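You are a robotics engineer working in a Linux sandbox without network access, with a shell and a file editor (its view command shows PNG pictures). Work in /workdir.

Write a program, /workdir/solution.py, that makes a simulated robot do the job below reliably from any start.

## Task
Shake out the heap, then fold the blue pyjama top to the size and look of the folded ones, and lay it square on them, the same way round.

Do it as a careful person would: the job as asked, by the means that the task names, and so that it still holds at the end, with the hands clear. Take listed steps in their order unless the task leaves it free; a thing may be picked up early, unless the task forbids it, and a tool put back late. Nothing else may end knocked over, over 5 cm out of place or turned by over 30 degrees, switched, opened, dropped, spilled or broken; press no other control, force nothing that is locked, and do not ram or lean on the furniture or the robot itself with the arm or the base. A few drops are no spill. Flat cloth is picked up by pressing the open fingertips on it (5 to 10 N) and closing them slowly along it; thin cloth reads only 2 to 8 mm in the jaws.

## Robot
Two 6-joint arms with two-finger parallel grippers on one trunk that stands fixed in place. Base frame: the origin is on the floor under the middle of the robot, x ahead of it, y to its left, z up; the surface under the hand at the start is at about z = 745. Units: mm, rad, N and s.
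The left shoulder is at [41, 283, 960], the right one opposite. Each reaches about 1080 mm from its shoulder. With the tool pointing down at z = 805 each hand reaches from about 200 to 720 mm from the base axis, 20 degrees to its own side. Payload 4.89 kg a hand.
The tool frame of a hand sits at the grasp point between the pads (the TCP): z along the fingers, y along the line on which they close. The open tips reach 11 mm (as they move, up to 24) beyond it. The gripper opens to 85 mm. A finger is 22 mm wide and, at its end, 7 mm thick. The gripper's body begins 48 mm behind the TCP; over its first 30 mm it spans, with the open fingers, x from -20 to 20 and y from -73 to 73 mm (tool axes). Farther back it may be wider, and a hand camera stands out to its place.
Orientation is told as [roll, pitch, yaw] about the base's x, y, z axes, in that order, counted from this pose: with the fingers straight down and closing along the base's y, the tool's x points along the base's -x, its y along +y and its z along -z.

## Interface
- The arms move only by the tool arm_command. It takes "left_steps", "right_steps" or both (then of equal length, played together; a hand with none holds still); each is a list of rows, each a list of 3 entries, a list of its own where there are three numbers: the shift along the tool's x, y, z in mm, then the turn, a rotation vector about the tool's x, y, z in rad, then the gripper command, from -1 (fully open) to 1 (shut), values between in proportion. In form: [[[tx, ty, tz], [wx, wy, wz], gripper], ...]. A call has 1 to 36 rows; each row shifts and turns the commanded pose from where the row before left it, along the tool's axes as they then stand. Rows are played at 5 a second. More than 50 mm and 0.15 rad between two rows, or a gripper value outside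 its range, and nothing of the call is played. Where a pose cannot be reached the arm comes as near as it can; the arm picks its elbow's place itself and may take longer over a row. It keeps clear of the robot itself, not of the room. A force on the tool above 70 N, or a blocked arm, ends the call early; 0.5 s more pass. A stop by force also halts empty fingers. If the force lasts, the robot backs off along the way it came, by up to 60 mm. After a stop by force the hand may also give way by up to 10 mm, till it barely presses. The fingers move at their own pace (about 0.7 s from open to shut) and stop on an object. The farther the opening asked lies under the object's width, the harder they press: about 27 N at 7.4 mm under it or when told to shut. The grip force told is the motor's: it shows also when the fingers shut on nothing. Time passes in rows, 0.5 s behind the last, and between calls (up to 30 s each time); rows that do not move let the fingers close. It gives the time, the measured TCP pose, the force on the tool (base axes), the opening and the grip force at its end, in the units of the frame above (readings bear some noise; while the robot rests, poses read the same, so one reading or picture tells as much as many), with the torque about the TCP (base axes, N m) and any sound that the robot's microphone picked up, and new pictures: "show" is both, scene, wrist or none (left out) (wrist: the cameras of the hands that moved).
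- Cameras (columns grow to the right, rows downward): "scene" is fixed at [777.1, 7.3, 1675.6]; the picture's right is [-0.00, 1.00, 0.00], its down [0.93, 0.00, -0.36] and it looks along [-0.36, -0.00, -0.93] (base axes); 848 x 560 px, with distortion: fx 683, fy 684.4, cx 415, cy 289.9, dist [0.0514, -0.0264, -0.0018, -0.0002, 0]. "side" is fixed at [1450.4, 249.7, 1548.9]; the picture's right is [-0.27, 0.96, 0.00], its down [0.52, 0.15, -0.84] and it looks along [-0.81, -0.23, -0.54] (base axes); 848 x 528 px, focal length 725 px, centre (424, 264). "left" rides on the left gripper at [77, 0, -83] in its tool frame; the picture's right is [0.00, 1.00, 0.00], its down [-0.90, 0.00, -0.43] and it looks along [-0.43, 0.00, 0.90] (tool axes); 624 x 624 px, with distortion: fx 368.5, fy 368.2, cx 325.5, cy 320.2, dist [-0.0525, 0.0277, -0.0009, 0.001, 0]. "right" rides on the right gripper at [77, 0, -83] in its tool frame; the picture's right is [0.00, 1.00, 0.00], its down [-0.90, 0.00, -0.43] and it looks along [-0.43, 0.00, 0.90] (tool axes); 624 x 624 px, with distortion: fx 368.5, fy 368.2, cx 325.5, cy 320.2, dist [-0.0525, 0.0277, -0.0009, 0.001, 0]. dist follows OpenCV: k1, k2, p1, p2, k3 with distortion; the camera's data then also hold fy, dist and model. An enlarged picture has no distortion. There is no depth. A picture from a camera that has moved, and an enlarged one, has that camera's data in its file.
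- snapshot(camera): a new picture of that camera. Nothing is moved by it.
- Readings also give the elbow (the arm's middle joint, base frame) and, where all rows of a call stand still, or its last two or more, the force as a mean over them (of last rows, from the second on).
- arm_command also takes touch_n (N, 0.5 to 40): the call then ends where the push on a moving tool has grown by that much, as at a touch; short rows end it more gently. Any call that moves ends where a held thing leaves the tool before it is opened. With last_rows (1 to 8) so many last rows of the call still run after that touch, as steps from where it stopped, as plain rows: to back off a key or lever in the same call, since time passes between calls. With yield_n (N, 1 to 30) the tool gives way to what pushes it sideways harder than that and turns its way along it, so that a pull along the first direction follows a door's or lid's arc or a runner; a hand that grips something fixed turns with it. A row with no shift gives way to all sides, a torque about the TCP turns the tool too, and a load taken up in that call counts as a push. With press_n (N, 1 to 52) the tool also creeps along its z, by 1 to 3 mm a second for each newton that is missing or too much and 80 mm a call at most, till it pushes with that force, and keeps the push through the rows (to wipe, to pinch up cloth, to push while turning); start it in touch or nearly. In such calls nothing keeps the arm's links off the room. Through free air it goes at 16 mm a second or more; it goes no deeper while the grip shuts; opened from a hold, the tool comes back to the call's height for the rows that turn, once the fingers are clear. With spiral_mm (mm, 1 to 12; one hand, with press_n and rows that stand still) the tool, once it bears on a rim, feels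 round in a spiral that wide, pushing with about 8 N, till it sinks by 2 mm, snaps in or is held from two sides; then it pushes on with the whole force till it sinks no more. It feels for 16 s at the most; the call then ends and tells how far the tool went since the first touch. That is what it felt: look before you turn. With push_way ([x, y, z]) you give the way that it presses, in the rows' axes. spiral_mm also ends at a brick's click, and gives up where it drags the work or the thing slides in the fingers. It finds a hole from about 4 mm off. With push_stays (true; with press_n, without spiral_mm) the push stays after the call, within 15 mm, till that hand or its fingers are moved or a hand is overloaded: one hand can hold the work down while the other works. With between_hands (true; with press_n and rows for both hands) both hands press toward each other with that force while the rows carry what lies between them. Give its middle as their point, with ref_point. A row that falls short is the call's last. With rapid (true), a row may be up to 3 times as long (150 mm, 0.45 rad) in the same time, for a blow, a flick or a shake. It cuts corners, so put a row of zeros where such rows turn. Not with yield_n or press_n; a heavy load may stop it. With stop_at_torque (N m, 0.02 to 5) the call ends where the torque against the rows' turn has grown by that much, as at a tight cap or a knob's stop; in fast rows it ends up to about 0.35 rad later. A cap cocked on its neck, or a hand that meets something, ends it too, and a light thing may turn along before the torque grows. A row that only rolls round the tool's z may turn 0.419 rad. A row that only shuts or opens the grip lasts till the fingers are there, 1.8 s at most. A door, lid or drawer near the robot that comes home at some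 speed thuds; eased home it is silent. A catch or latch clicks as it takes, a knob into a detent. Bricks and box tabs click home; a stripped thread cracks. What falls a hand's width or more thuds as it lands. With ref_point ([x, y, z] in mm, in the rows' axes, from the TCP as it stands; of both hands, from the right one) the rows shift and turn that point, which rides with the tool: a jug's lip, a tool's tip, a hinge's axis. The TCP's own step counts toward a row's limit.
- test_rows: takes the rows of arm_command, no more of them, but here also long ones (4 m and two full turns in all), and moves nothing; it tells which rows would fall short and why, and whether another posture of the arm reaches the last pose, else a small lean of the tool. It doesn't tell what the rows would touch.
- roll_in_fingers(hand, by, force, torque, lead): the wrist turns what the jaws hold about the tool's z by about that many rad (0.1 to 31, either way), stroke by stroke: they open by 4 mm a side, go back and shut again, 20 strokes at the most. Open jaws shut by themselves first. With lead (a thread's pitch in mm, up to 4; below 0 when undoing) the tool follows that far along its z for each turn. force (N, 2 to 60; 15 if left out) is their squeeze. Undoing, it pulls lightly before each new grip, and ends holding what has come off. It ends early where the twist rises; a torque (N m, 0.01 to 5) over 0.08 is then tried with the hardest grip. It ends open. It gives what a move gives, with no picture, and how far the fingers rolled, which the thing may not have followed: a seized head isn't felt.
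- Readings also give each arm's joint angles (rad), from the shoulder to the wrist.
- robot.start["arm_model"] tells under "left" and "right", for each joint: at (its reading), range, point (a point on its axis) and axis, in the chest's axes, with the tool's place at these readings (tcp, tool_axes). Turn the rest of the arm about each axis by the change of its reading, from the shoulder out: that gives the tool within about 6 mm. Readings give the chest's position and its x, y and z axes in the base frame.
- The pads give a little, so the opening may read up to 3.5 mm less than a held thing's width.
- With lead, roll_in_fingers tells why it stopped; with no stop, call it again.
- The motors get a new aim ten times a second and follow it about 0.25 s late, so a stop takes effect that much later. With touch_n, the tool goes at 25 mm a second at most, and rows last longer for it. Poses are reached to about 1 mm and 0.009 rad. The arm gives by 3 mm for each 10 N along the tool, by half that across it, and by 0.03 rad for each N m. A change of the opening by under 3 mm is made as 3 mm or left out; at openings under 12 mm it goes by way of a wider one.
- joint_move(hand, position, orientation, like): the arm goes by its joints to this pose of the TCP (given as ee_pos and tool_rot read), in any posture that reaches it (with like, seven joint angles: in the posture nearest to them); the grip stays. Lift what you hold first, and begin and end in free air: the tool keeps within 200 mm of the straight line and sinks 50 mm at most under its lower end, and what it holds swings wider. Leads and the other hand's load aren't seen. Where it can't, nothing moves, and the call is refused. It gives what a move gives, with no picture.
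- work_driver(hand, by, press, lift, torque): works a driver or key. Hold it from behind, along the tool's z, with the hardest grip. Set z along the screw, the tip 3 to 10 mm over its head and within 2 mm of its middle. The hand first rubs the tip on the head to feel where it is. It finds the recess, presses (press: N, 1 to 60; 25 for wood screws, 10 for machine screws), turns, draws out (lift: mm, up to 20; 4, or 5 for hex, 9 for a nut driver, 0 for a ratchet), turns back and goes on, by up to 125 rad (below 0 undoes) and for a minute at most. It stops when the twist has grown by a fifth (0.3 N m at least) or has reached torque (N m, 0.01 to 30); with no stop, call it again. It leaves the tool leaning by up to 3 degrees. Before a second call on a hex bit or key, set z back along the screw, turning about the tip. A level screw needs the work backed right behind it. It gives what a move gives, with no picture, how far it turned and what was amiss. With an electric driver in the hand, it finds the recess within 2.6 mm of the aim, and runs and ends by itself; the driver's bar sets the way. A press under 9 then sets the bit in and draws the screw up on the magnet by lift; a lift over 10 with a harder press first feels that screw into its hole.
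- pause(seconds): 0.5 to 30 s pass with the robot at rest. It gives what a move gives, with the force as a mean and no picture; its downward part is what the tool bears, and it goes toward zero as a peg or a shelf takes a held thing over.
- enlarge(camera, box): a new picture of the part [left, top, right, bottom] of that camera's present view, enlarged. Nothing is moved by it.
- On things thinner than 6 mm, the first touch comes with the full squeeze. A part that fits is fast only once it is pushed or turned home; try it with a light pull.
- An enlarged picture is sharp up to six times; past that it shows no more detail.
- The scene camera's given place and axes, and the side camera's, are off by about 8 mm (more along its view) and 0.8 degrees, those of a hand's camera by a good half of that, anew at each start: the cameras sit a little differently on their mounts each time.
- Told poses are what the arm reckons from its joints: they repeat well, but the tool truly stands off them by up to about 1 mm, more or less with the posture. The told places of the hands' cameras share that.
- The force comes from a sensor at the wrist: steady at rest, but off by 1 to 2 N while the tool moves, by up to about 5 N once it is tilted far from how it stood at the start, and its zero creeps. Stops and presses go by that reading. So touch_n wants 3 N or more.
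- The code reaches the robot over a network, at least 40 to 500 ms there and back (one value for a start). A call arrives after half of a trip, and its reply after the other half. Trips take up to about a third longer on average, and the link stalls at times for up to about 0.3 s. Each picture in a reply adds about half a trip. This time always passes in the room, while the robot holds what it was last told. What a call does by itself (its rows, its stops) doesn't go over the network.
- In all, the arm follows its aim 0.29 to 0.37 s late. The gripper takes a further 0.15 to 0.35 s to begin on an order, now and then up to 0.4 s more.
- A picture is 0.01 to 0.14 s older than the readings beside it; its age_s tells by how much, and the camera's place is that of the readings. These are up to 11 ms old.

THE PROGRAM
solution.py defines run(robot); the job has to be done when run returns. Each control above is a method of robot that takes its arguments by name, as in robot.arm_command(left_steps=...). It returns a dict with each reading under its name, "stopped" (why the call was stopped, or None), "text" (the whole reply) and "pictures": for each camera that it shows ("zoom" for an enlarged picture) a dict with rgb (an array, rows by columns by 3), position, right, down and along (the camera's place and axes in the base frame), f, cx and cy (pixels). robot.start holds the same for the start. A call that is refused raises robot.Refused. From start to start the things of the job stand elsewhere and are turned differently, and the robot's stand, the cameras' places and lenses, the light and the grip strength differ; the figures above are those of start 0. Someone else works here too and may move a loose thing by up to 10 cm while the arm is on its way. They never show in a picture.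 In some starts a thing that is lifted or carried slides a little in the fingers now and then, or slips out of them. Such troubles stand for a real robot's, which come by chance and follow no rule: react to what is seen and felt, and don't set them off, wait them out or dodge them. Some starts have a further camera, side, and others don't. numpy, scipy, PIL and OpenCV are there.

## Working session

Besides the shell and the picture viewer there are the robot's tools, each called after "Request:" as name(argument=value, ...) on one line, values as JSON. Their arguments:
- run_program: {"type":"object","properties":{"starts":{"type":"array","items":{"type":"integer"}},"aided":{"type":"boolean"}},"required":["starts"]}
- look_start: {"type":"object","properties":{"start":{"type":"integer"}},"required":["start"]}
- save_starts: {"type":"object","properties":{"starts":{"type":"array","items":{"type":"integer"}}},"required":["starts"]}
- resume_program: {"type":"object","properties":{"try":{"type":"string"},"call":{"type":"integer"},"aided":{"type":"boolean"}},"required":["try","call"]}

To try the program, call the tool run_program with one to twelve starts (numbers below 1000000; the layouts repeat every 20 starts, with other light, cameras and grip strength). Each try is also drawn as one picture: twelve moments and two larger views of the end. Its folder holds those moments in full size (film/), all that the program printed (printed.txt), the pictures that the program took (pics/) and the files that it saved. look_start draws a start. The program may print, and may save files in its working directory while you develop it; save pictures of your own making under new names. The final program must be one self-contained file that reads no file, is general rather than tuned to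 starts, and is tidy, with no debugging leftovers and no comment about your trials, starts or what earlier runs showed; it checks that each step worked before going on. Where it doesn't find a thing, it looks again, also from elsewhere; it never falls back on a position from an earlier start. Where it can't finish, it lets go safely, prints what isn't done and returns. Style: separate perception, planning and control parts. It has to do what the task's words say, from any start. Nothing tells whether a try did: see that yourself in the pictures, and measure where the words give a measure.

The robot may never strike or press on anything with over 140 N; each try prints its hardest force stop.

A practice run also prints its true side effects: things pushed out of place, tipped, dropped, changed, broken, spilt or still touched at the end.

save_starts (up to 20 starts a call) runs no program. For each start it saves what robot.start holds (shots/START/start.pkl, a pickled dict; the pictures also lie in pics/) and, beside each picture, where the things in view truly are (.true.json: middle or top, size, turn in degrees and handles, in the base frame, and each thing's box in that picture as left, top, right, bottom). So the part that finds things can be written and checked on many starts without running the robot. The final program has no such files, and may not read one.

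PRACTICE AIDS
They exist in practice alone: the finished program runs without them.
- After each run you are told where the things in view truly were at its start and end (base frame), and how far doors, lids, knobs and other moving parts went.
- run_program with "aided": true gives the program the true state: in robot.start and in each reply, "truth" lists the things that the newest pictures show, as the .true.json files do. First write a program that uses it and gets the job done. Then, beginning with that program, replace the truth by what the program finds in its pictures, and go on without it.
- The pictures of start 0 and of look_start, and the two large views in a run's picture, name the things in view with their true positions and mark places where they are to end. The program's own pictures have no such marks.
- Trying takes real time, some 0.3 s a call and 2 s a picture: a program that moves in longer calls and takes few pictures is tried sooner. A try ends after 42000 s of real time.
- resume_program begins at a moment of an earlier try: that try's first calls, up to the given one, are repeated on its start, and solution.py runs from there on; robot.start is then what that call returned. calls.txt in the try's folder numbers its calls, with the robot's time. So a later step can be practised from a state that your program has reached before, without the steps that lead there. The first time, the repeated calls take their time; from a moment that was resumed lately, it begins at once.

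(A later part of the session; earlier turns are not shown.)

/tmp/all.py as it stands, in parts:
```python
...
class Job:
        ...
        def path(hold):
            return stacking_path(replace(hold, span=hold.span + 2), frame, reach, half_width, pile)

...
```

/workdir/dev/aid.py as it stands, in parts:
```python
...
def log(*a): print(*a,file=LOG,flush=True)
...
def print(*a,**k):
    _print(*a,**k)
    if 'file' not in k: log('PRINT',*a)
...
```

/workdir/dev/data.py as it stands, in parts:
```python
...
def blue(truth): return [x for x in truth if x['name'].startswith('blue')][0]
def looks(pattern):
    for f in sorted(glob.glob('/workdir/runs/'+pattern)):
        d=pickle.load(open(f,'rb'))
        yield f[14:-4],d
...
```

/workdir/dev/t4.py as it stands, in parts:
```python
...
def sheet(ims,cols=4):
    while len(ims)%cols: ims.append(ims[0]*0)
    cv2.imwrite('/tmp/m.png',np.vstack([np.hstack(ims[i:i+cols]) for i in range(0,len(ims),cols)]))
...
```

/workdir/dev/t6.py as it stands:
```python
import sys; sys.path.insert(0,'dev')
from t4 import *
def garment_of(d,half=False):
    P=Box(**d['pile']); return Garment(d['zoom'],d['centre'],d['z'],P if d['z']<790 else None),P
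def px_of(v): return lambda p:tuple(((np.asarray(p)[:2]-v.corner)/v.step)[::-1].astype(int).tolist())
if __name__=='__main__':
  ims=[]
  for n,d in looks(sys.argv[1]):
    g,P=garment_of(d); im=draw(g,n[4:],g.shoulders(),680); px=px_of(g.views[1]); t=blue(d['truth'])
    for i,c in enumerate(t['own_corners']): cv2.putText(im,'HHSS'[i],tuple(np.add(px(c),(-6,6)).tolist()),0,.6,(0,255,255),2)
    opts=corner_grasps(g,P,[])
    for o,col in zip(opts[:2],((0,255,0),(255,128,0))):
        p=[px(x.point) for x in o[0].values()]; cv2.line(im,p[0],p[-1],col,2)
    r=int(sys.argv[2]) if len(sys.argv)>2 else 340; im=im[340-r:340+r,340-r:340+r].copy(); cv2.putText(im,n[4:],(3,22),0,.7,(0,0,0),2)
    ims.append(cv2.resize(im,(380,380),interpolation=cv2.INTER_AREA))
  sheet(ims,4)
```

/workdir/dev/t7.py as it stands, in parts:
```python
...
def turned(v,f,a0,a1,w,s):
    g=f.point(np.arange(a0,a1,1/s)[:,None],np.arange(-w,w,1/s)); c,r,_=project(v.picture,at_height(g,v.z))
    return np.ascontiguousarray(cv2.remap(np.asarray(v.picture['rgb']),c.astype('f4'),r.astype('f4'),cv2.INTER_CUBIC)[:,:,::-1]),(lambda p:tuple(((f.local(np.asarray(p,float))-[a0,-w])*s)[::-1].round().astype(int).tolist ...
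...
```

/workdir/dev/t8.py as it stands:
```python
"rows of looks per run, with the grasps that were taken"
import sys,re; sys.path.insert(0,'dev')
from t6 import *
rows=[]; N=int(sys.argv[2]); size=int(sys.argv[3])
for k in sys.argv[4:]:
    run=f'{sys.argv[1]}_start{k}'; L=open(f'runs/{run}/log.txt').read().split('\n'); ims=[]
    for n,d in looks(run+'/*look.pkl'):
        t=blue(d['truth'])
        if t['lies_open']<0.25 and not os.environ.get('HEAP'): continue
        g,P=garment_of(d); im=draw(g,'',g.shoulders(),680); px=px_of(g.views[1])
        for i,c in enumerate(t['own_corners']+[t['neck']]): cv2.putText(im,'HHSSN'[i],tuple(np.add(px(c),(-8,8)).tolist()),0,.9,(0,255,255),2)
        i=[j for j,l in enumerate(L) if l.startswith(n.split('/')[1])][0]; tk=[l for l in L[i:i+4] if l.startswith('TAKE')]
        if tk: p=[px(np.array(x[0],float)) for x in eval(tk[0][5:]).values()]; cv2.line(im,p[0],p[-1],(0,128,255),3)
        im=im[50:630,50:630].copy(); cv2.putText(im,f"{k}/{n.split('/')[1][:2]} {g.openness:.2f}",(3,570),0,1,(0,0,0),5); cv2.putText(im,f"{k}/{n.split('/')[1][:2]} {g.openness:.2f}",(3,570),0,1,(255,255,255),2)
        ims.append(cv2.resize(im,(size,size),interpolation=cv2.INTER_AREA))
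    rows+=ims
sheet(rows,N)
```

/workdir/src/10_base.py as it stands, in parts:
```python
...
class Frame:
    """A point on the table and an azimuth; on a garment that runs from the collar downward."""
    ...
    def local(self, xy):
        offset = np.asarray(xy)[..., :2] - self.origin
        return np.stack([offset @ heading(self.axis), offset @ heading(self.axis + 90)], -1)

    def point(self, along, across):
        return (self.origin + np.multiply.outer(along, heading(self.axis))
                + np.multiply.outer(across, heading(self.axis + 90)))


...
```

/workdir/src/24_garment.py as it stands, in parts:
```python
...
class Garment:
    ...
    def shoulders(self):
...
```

View /tmp/m.png

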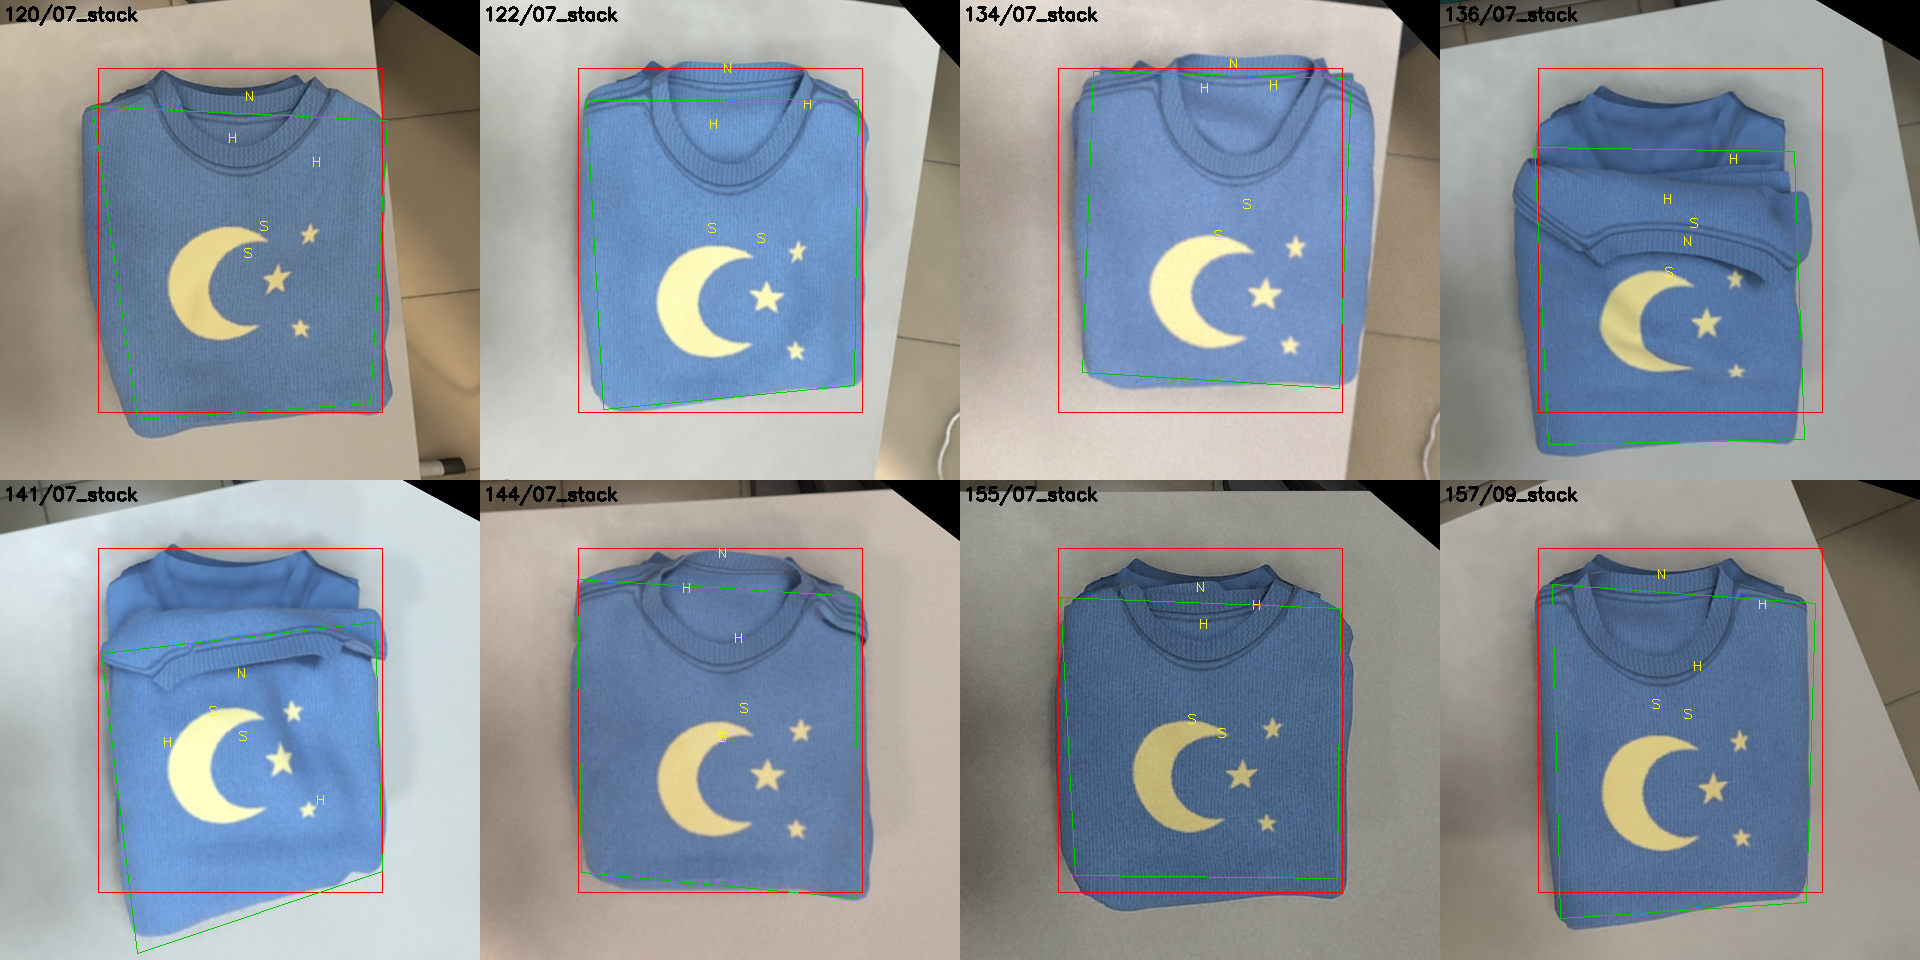

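```bash
cd /workdir; python3 dev/t7.py '012_*/*half.pkl' 4; grep -h -A0 HALF runs/012_*/log.txt; for k in 120 122 132 134 136 138 141 144 153 155 157 159; do echo "== $k"; grep -E '^(STEP|PRINT|HALF|[0-9]+_(look|half|stack))' runs/012_start$k/log.txt | cut -c1-130 | grep -v '^STEP' ; grep '^   t' runs/012_start$k/log.txt | tail -1 | cut -c1-30; done
```

```text
012_start120/06_half corners [[51, -163], [214, -175], [180, 174], [72, 164]] neck [19. -2.] top 785.0 c [126. -11.] 0.45
012_start122/06_half corners [[-4, 131], [-5, -166], [180, -175], [157, 185]] neck [44.  7.] top 800.0 c [96. -8.] 0.5
012_start134/06_half corners [[-35, 126], [8, -157], [154, -192], [141, 185]] neck [22. 11.] top 789.0 c [89. -6.] 0.45
012_start136/06_half corners [[34, 135], [28, -146], [203, -173], [222, 155]] neck [106.   8.] top 788.0 c [125.  -6.] 0.44
012_start141/06_half corners [[24, -173], [202, -177], [204, 147], [57, 175]] neck [74. -3.] top 797.0 c [115. -14.] 0.48
012_start144/06_half corners [[-6, -127], [179, -184], [218, 149], [33, 153]] neck [52.  2.] top 787.0 c [112.  -7.] 0.46
012_start153/06_half corners [[61, 145], [39, -150], [207, -181], [236, 148]] neck [109.   2.] top 790.0 c [132.  -5.] 0.42
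012_start155/06_half corners [[54, -176], [208, -155], [172, 186], [49, 145]] neck [22. -9.] top 785.0 c [120. -11.] 0.43
012_start157/08_half corners [[80, 225], [24, -151], [206, -171], [205, 151]] neck [39. -1.] top 786.0 c [116.  -9.] 0.47
HALF fold 223 collar 8 hem 62 slope -0.00 True
--
HALF fold 200 collar -18 hem -15 slope -0.00 False
--
HALF fold 196 collar -18 hem -22 slope -0.02 False
--
HALF fold 217 collar -18 hem 21 slope 0.05 False
--
HALF fold 216 collar -18 hem 17 slope -0.02 False
--
HALF fold 212 collar -18 hem 9 slope 0.10 False
--
HALF fold 227 collar -18 hem 40 slope 0.09 False
--
HALF fold 216 collar 5 hem 47 slope -0.03 True
--
HALF fold 211 collar -18 hem 7 slope -0.01 False
== 120
03_look open 0.18 shoulders None print None
04_look open 0.56 shoulders None print ([939, 34], -18)
05_look open 0.81 shoulders ([735, -182], 14, np.True_, np.float64(1.1)) print ([700, -186], 13)
06_half open 0.43 shoulders ([743, -233], 44, np.True_, np.float64(3.7)) print ([715, -258], 46)
HALF fold 223 collar 8 hem 62 slope -0.00 True
07_stack open 0.26 shoulders None print ([428, -32], 38)
PRINT The top lies folded on the pile.
   truth {"centre": [529.0, 42
== 122
03_look open 0.19 shoulders None print None
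04_look open 0.68 shoulders None print ([1186, -57], -177)
05_look open 0.81 shoulders ([736, -198], 16, np.False_, np.float64(5.4)) print None
06_half open 0.44 shoulders None print ([919, -19], 162)
HALF fold 200 collar -18 hem -15 slope -0.00 False
07_stack open 0.25 shoulders None print ([478, -45], 53)
PRINT The top lies folded on the pile.
   truth {"centre": [546.0, 27
== 132
03_look open 0.18 shoulders None print None
04_look open 0.62 shoulders None print ([1188, -69], -153)
05_look open 0.74 shoulders ([778, -347], 50, np.False_, np.float64(8.0)) print None
06_look open 0.73 shoulders None print ([1025, -52], -135)
07_look open 0.74 shoulders ([768, -333], 45, np.False_, np.float64(4.0)) print None
PRINT Not done: the heap isn't shaken out, and the top is neither folded nor laid on the pile.
   t 231.5 5860 4 l:[897, 1, 8
== 134
03_look open 0.19 shoulders None print None
04_look open 0.65 shoulders None print ([1154, -22], 176)
05_look open 0.80 shoulders ([698, -162], 9, np.False_, np.float64(5.5)) print None
06_half open 0.39 shoulders None print ([820, -104], 146)
HALF fold 196 collar -18 hem -22 slope -0.02 False
07_stack open 0.25 shoulders None print ([439, -27], 49)
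PRINT Looking again, as it doesn't lie square on the pile
PRINT Not done: the folded top lies on the pile, but it doesn't lie square on the pile.
   truth {"centre": [515.0, 35
== 136
03_look open 0.19 shoulders None print None
04_look open 0.63 shoulders None print ([1114, 81], 154)
05_look open 0.77 shoulders ([747, 322], -45, np.False_, np.float64(3.1)) print None
06_half open 0.39 shoulders None print ([892, 136], 139)
HALF fold 217 collar -18 hem 21 slope 0.05 False
07_stack open 0.25 shoulders None print ([538, -94], 34)
PRINT Looking again, as it sticks out over the pile
PRINT Not done: the folded top lies on the pile, but it sticks out over the pile.
   truth {"centre": [637.0, -3
== 138
03_look open 0.17 shoulders None print None
04_look open 0.50 shoulders None print None
05_look open 0.41 shoulders None print None
06_look open 0.34 shoulders None print None
PRINT Not done: the heap isn't shaken out, and the top is neither folded nor laid on the pile.
   t 205.5 5845 4 l:[964, 40, 
== 141
03_look open 0.19 shoulders None print None
04_look open 0.66 shoulders None print ([1118, 107], 161)
05_look open 0.79 shoulders ([706, 306], -44, np.False_, np.float64(4.8)) print None
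06_half open 0.43 shoulders None print ([906, 65], 120)
HALF fold 216 collar -18 hem 17 slope -0.02 False
07_stack open 0.25 shoulders None print ([499, -109], 37)
PRINT Looking again, as it sticks out over the pile
PRINT Not done: the folded top lies on the pile, but it sticks out over the pile.
   truth {"centre": [617.0, -2
== 144
03_look open 0.18 shoulders None print None
04_look open 0.65 shoulders None print None
05_look open 0.83 shoulders ([682, 139], 2, np.False_, np.float64(4.8)) print None
06_half open 0.42 shoulders None print ([836, 118], 140)
HALF fold 212 collar -18 hem 9 slope 0.10 False
07_stack open 0.27 shoulders None print ([467, -140], 42)
PRINT The top lies folded on the pile.
   truth {"centre": [553.0, -7
== 153
03_look open 0.19 shoulders None print None
04_look open 0.70 shoulders None print ([1197, -44], -172)
05_look open 0.84 shoulders ([726, 210], -45, np.False_, np.float64(3.8)) print None
06_half open 0.39 shoulders None print ([879, 115], 142)
HALF fold 227 collar -18 hem 40 slope 0.09 False
PRINT Looking again, as the folded length is off by 20 mm
07_look open 0.40 shoulders None print ([881, 116], 141)
08_look open 0.44 shoulders None print None
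PRINT Not done: the top is neither folded nor laid on the pile.
   t 212.1 5959 4 l:[1022, 130
== 155
03_look open 0.18 shoulders None print None
04_look open 0.57 shoulders None print None
05_look open 0.80 shoulders ([744, 320], -35, np.True_, np.float64(2.8)) print ([720, 344], -36)
06_half open 0.39 shoulders ([707, 92], 45, np.True_, np.float64(4.7)) print ([675, 68], 44)
HALF fold 216 collar 5 hem 47 slope -0.03 True
07_stack open 0.25 shoulders None print ([494, -86], 44)
PRINT The top lies folded on the pile.
   truth {"centre": [582.0, -1
== 157
03_look open 0.17 shoulders None print None
04_look open 0.39 shoulders None print None
05_look open 0.48 shoulders None print None
06_look open 0.64 shoulders None print None
07_look open 0.81 shoulders ([753, -309], 48, np.False_, np.float64(1.6)) print None
08_half open 0.43 shoulders None print ([863, -229], 135)
HALF fold 211 collar -18 hem 7 slope -0.01 False
09_stack open 0.25 shoulders None print ([482, -13], 25)
PRINT Looking again, as it sticks out over the pile
PRINT Not done: the folded top lies on the pile, but it sticks out over the pile.
   truth {"centre": [581.0, 35
== 159
03_look open 0.16 shoulders None print None
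04_look open 0.47 shoulders None print None
05_look open 0.44 shoulders ([764, 108], 9, np.False_, np.float64(6.6)) print None
06_look open 0.76 shoulders None print ([1115, -26], -170)
07_look open 0.65 shoulders None print None
PRINT Not done: the heap isn't shaken out, and the top is neither folded nor laid on the pile.
   t 198.2 5320 4 l:[895, -68,
```

View /tmp/m.png

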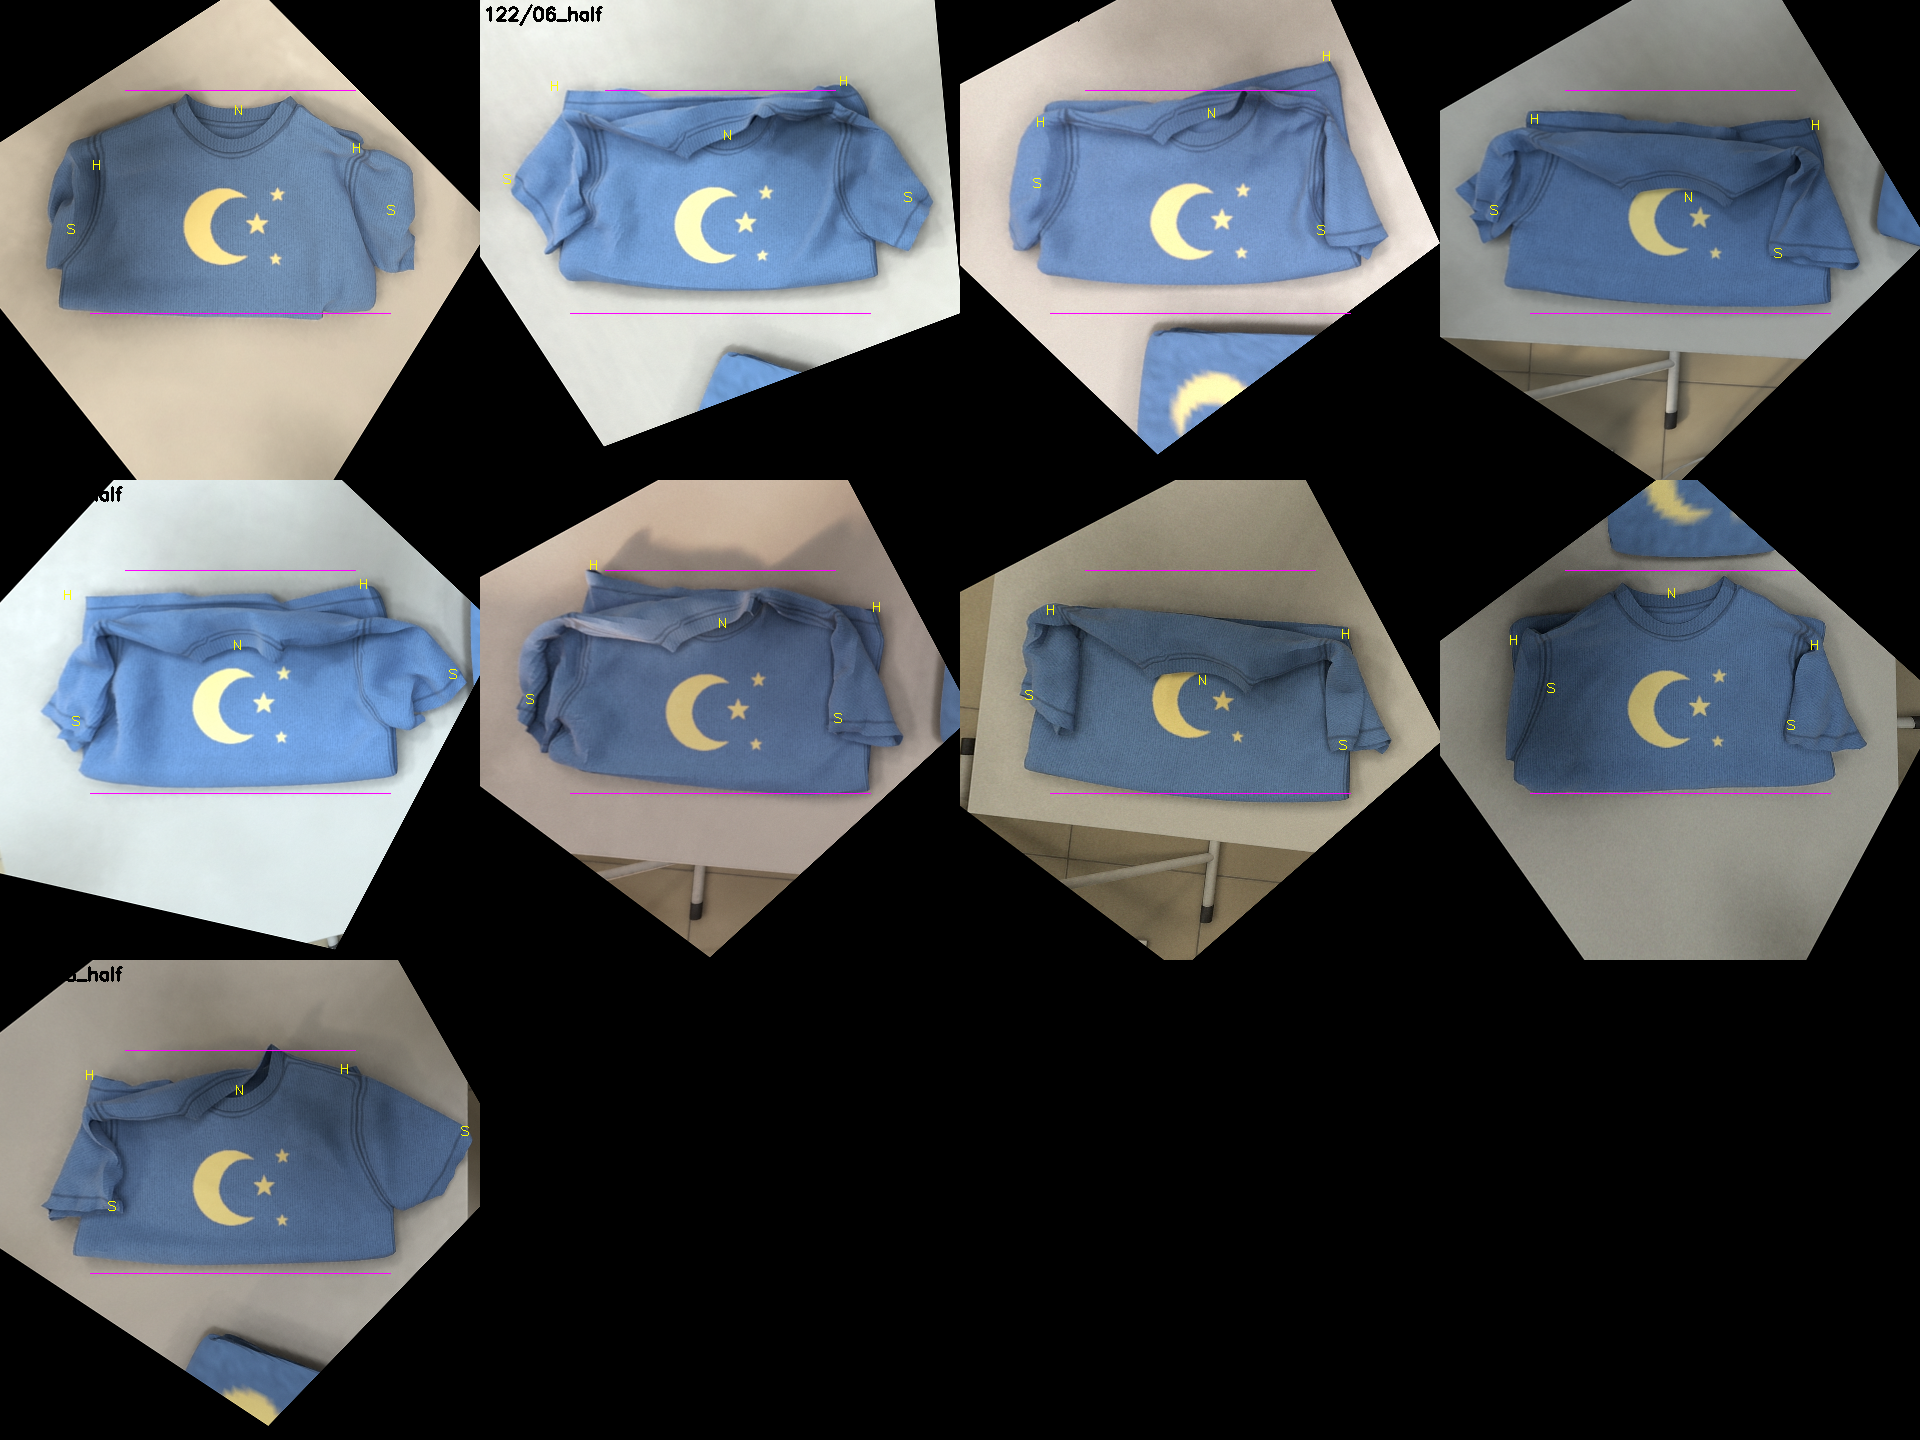

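```bash
cd /workdir; cat dev/t6.py; for k in 122 134 144 157 136 141 153 120 155; do echo "== $k"; awk '/STEP fold_bottom/{f=1} f{print} /HALF/{if(f)exit}' runs/012_start$k/log.txt | grep -E 'TAKE|press_n|route|truth' | sed -E 's/"corners".*"top_z"/top/; s/"own_corners".*"neck"/neck/' | awk '{ if ($1=="route") print "   route ..." substr($0,length($0)-95); else print substr($0,1,170)}' | tail -5; done
```

```text
import sys; sys.path.insert(0,'dev')
from t4 import *
def garment_of(d,half=False):
    P=Box(**d['pile']); return Garment(d['zoom'],d['centre'],d['z'],P if d['z']<790 else None),P
def px_of(v): return lambda p:tuple(((np.asarray(p)[:2]-v.corner)/v.step)[::-1].astype(int).tolist())
if __name__=='__main__':
  ims=[]
  for n,d in looks(sys.argv[1]):
    g,P=garment_of(d); im=draw(g,n[4:],g.shoulders(),680); px=px_of(g.views[1]); t=blue(d['truth'])
    for i,c in enumerate(t['own_corners']): cv2.putText(im,'HHSS'[i],tuple(np.add(px(c),(-6,6)).tolist()),0,.6,(0,255,255),2)
    opts=corner_grasps(g,P,[])
    for o,col in zip(opts[:2],((0,255,0),(255,128,0))):
        p=[px(x.point) for x in o[0].values()]; cv2.line(im,p[0],p[-1],col,2)
    r=int(sys.argv[2]) if len(sys.argv)>2 else 340; im=im[340-r:340+r,340-r:340+r].copy(); cv2.putText(im,n[4:],(3,22),0,.7,(0,0,0),2)
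    ims.append(cv2.resize(im,(380,380),interpolation=cv2.INTER_AREA))
  sheet(ims,4)
== 122
   t 104.7 2978 3 press_n l:[718, -84, 769] F[-0.2, 0.6, 5.2] w38.4 f0.4 r:[780, -305, 769] F[-0.9, 0.5, 5.6] w38.1 f0.4 
   t 111.1 3268 2 press_n l:[718, -84, 770] F[0.3, -1.2, 6.7] w2.8 f23.7 r:[780, -305, 770] F[0.7, 1.3, 7.3] w3.9 f7.7 
   route ..., [12, 6])}, {'l': ([936, 103, 1125], -125, [24, -12]), 'r': ([856, -115, 1125], -95, [12, 0])}]
   route ...], -95, [0, 0])}, {'l': ([920, 109, 764], -125, [0, -6]), 'r': ([840, -109, 764], -95, [0, 0])}]
   truth {"centre": [831.0, 19.0, 753.0], top: 800.0, neck: [875.0, -12.0, 766.0]}
== 134
   t 123.2 2799 3 press_n l:[692, -47, 770] F[0.1, 0.5, 5.0] w38.1 f0.8 r:[730, -273, 770] F[-0.7, 0.2, 6.1] w38.3 f0.3 
   t 130.1 3084 2 press_n l:[693, -47, 771] F[1.2, -0.1, 6.8] w2.7 f9.4 r:[730, -273, 771] F[-0.4, -0.1, 6.9] w3.2 f9.7 
   route ..., 114, [12, 0])}, {'l': ([883, 3, 1125], -140, [24, -6]), 'r': ([750, -186, 1125], 70, [0, 0])}]
   route ... 793], 70, [0, 0])}, {'l': ([866, 15, 764], -140, [0, 0]), 'r': ([734, -175, 764], 70, [0, 0])}]
   truth {"centre": [750.0, -49.0, 755.0], top: 789.0, neck: [795.0, -101.0, 764.0]}
== 144
   t 109.3 2860 3 press_n l:[692, 254, 770] F[-1.0, 0.1, 6.7] w38.7 f0.3 r:[698, 24, 769] F[-0.2, 0.3, 6.0] w38.1 f0.2 
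   t 115.8 3158 2 press_n l:[692, 254, 772] F[0.6, -0.3, 6.5] w2.6 f17.8 r:[699, 24, 771] F[0.2, 0.6, 7.1] w3.5 f9.0 
   route ...40], 107, [12, 6])}, {'l': ([896, 229, 1125], 30, [12, 0]), 'r': ([731, 64, 1125], 60, [6, 6])}]
   route ...78, 793], 60, [0, 0])}, {'l': ([882, 242, 764], 30, [0, 0]), 'r': ([718, 78, 764], 60, [0, 0])}]
   truth {"centre": [755.0, 195.0, 754.0], top: 787.0, neck: [795.0, 150.0, 764.0]}
== 157
   t 194.5 5644 3 press_n l:[677, -222, 768] F[-0.1, 0.8, 7.1] w38.5 f0.7 r:[846, -376, 770] F[-1.7, -0.1, 6.0] w38.2 f0.2 
   t 197.6 5740 2 press_n l:[677, -222, 770] F[0.4, -1.1, 6.5] w3.2 f23.3 r:[847, -376, 771] F[-2.1, 0.4, 7.4] w3.6 f24.1 
   route ... [18, 6])}, {'l': ([913, -108, 1125], -150, [30, -30]), 'r': ([748, -273, 1125], -120, [6, 0])}]
   route ...-120, [0, 0])}, {'l': ([902, -98, 764], -150, [18, -6]), 'r': ([738, -262, 764], -120, [0, 0])}]
   truth {"centre": [787.0, -141.0, 753.0], top: 786.0, neck: [836.0, -201.0, 766.0]}
== 136
   t 107.7 3059 3 press_n l:[838, 393, 769] F[-0.6, -0.2, 7.0] w38.3 f0.8 r:[675, 232, 770] F[-1.1, -1.0, 6.3] w38.3 f0.1 
   t 110.4 3199 2 press_n l:[839, 393, 771] F[1.3, 0.0, 5.6] w3.2 f27.8 r:[676, 231, 772] F[1.1, 0.3, 6.4] w3.6 f27.9 
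   route ..., 65, [12, 12])}, {'l': ([936, 248, 1125], 30, [18, -6]), 'r': ([772, 84, 1125], 60, [12, 12])}]
   route ...98, 793], 60, [0, 0])}, {'l': ([922, 262, 764], 30, [0, 0]), 'r': ([758, 98, 764], 60, [0, 0])}]
   truth {"centre": [803.0, 223.0, 754.0], top: 788.0, neck: [808.0, 200.0, 760.0]}
== 141
   t 130.0 3383 3 press_n l:[795, 379, 770] F[-0.5, 0.9, 6.0] w38.0 f0.4 r:[635, 214, 770] F[-0.9, -0.9, 5.6] w38.4 f0.4 
   t 136.8 3662 2 press_n l:[795, 379, 771] F[0.0, 0.5, 6.8] w2.8 f43.3 r:[636, 214, 771] F[1.3, -0.6, 6.9] w3.2 f20.2 
   route ...0], 65, [6, 6])}, {'l': ([988, 164, 1125], 15, [30, -12]), 'r': ([788, 48, 1125], 45, [12, 6])}]
   route ...2, 794], 45, [0, 0])}, {'l': ([980, 178, 764], 15, [12, 0]), 'r': ([780, 62, 764], 45, [0, 0])}]
   truth {"centre": [860.0, 172.0, 754.0], top: 797.0, neck: [871.0, 131.0, 764.0]}
== 153
   t 105.8 3015 3 press_n l:[817, 282, 769] F[-1.5, -0.1, 7.4] w38.1 f0.9 r:[655, 119, 770] F[-0.5, -0.2, 6.4] w38.1 f0.5 
   t 112.7 3351 2 press_n l:[816, 282, 771] F[0.3, -0.7, 6.3] w3.2 f40.7 r:[656, 119, 771] F[-0.1, -0.8, 7.3] w3.5 f12.9 
   route ...0], 65, [0, 6])}, {'l': ([908, 236, 1125], 30, [12, -12]), 'r': ([744, 72, 1125], 60, [12, 0])}]
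   route ...78, 795], 60, [0, 0])}, {'l': ([902, 242, 765], 30, [0, 0]), 'r': ([738, 78, 765], 60, [0, 0])}]
   truth {"centre": [778.0, 201.0, 754.0], top: 790.0, neck: [792.0, 181.0, 760.0]}
== 120
   t 95.6 2417 3 press_n l:[720, -68, 769] F[0.9, 1.4, 7.0] w38.8 f0.8 r:[776, -290, 770] F[-0.4, -0.4, 6.2] w38.8 f0.3 
   t 102.0 2724 2 press_n l:[721, -68, 771] F[1.9, 0.0, 6.9] w3.2 f35.5 r:[776, -290, 771] F[-1.1, 0.3, 8.3] w3.6 f9.7 
   route ...-61, [12, 0])}, {'l': ([664, -151, 1125], -60, [6, -6]), 'r': ([829, -316, 1125], -30, [0, 0])}]
   route ...3], -30, [0, 0])}, {'l': ([678, -138, 764], -60, [0, 0]), 'r': ([842, -302, 764], -30, [0, 0])}]
   truth {"centre": [810.0, -175.0, 755.0], top: 785.0, neck: [730.0, -246.0, 747.0]}
== 155
   t 103.7 2997 3 press_n l:[821, 406, 770] F[-0.1, 0.1, 5.1] w38.3 f0.7 r:[688, 220, 770] F[-0.8, -0.7, 3.6] w38.3 f0.2 
   t 114.4 3440 2 press_n l:[821, 406, 772] F[0.9, -0.1, 6.7] w2.9 f41.9 r:[688, 220, 772] F[1.0, -0.7, 7.1] w2.3 f16.0 
   route ...40], 70, [12, 6])}, {'l': ([626, 170, 1125], 120, [6, 0]), 'r': ([790, 6, 1125], 151, [12, 0])}]
   route ... 794], 151, [0, 0])}, {'l': ([638, 182, 764], 120, [0, 0]), 'r': ([802, 18, 764], 151, [0, 0])}]
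   truth {"centre": [769.0, 143.0, 755.0], top: 785.0, neck: [697.0, 77.0, 747.0]}
```

```bash
cd /workdir; cat > dev/t10.py <<'E'
"shoulder pinch spots in the shoulders' frame"
import sys,re; sys.path.insert(0,'dev')
from t7 import *
ims=[]
for spec in sys.argv[1:]:
  for n,d in looks(spec+'_look.pkl'):
    g,P=garment_of(d); sh=g.shoulders(); f=sh.frame; t=blue(d['truth'])
    L=open(f'runs/{n.split("/")[0]}/log.txt').read().split('\n')
    i=[j for j,l in enumerate(L) if l.startswith(n.split('/')[1])][0]; tk=[l for l in L[i:i+4] if l.startswith('TAKE')][0]
    im,px=turned(g.views[1],f,-90,230,240,1.3)
    for p,c,yaw,lean in eval(tk[5:]).values():
        F=Frame(np.array(p,float),yaw+90)
        for s in (-1,1): cv2.polylines(im,[np.array([px(F.point(s*a,b)) for a,b in((19,-11),(19,11),(26,11),(26,-11))])],True,(0,128,255),1)
    cv2.putText(im,'N',px(t['neck']),0,.5,(0,255,255),1); cv2.putText(im,n[9:],(3,20),0,.6,(0,0,0),2); ims.append(im)
    print(n,'neck',f.local(np.array(t['neck'])).round(),t['neck'][2],'hem',f.local(np.array(t['own_corners'][:2])).round().tolist())
sheet(ims,3)
E
python3 dev/t10.py 012_start122/05 012_start134/05 012_start144/05 012_start136/05 012_start141/05 012_start153/05 012_start157/07 012_start120/05 012_start155/05
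```

```text
012_start122/05_look neck [-29.  -4.] 750.0 hem [[334.0, 147.0], [330.0, -139.0]]
012_start134/05_look neck [-23. -12.] 748.0 hem [[361.0, 148.0], [335.0, -154.0]]
012_start144/05_look neck [-29.   2.] 749.0 hem [[349.0, 146.0], [319.0, -148.0]]
012_start136/05_look neck [-33.  -7.] 747.0 hem [[323.0, 159.0], [314.0, -132.0]]
012_start141/05_look neck [-29.   6.] 747.0 hem [[325.0, 161.0], [316.0, -124.0]]
012_start153/05_look neck [-35.  -1.] 747.0 hem [[317.0, 153.0], [305.0, -147.0]]
012_start157/07_look neck [-24.   9.] 747.0 hem [[321.0, 142.0], [312.0, -130.0]]
012_start120/05_look neck [-22.   0.] 747.0 hem [[315.0, -135.0], [319.0, 140.0]]
012_start155/05_look neck [-19.  -3.] 747.0 hem [[334.0, -135.0], [332.0, 136.0]]
```

View /tmp/m.png

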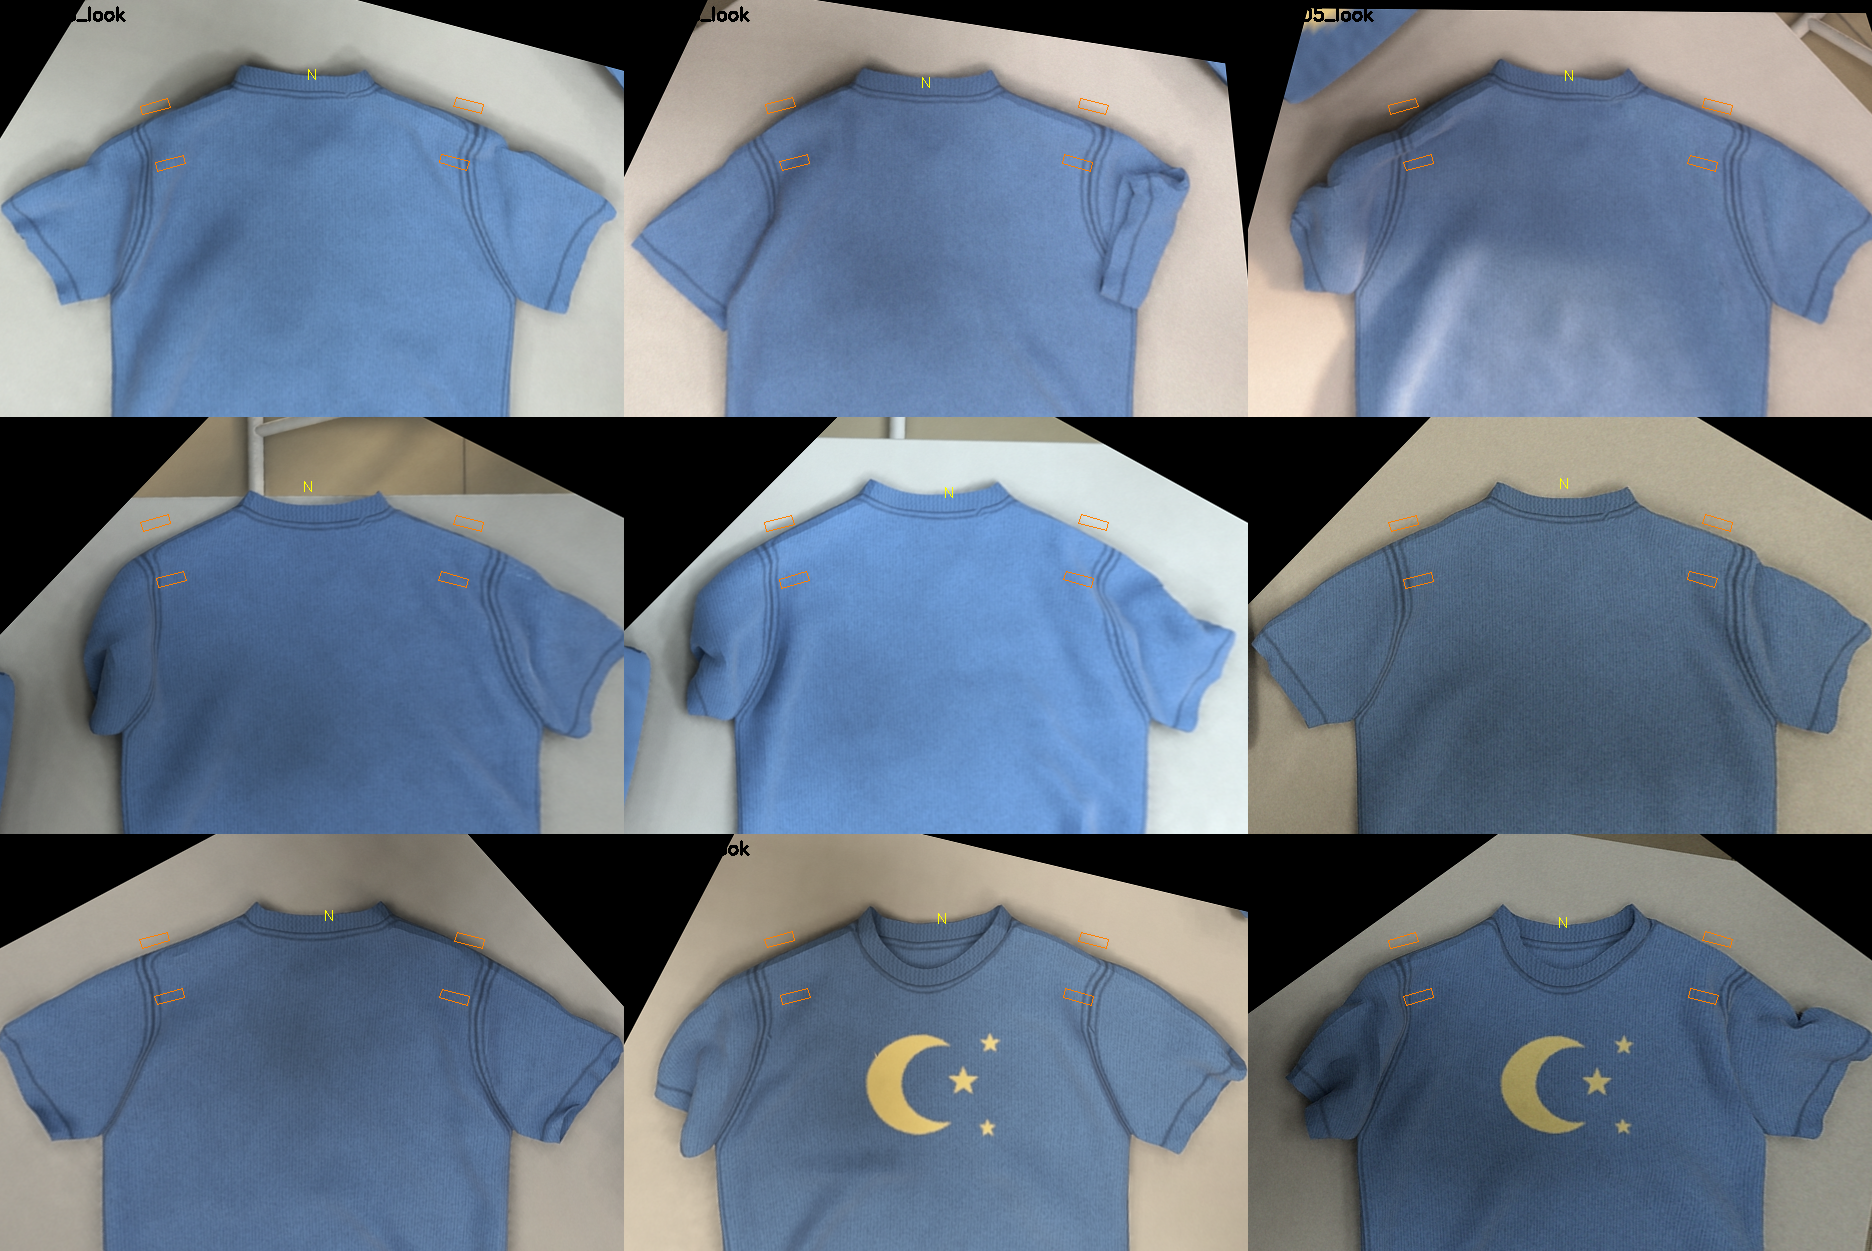

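```bash
cd /workdir; HEAP=1 python3 dev/t8.py 012 5 380 132 138 157 159 && echo ok
```

```text
ok
```

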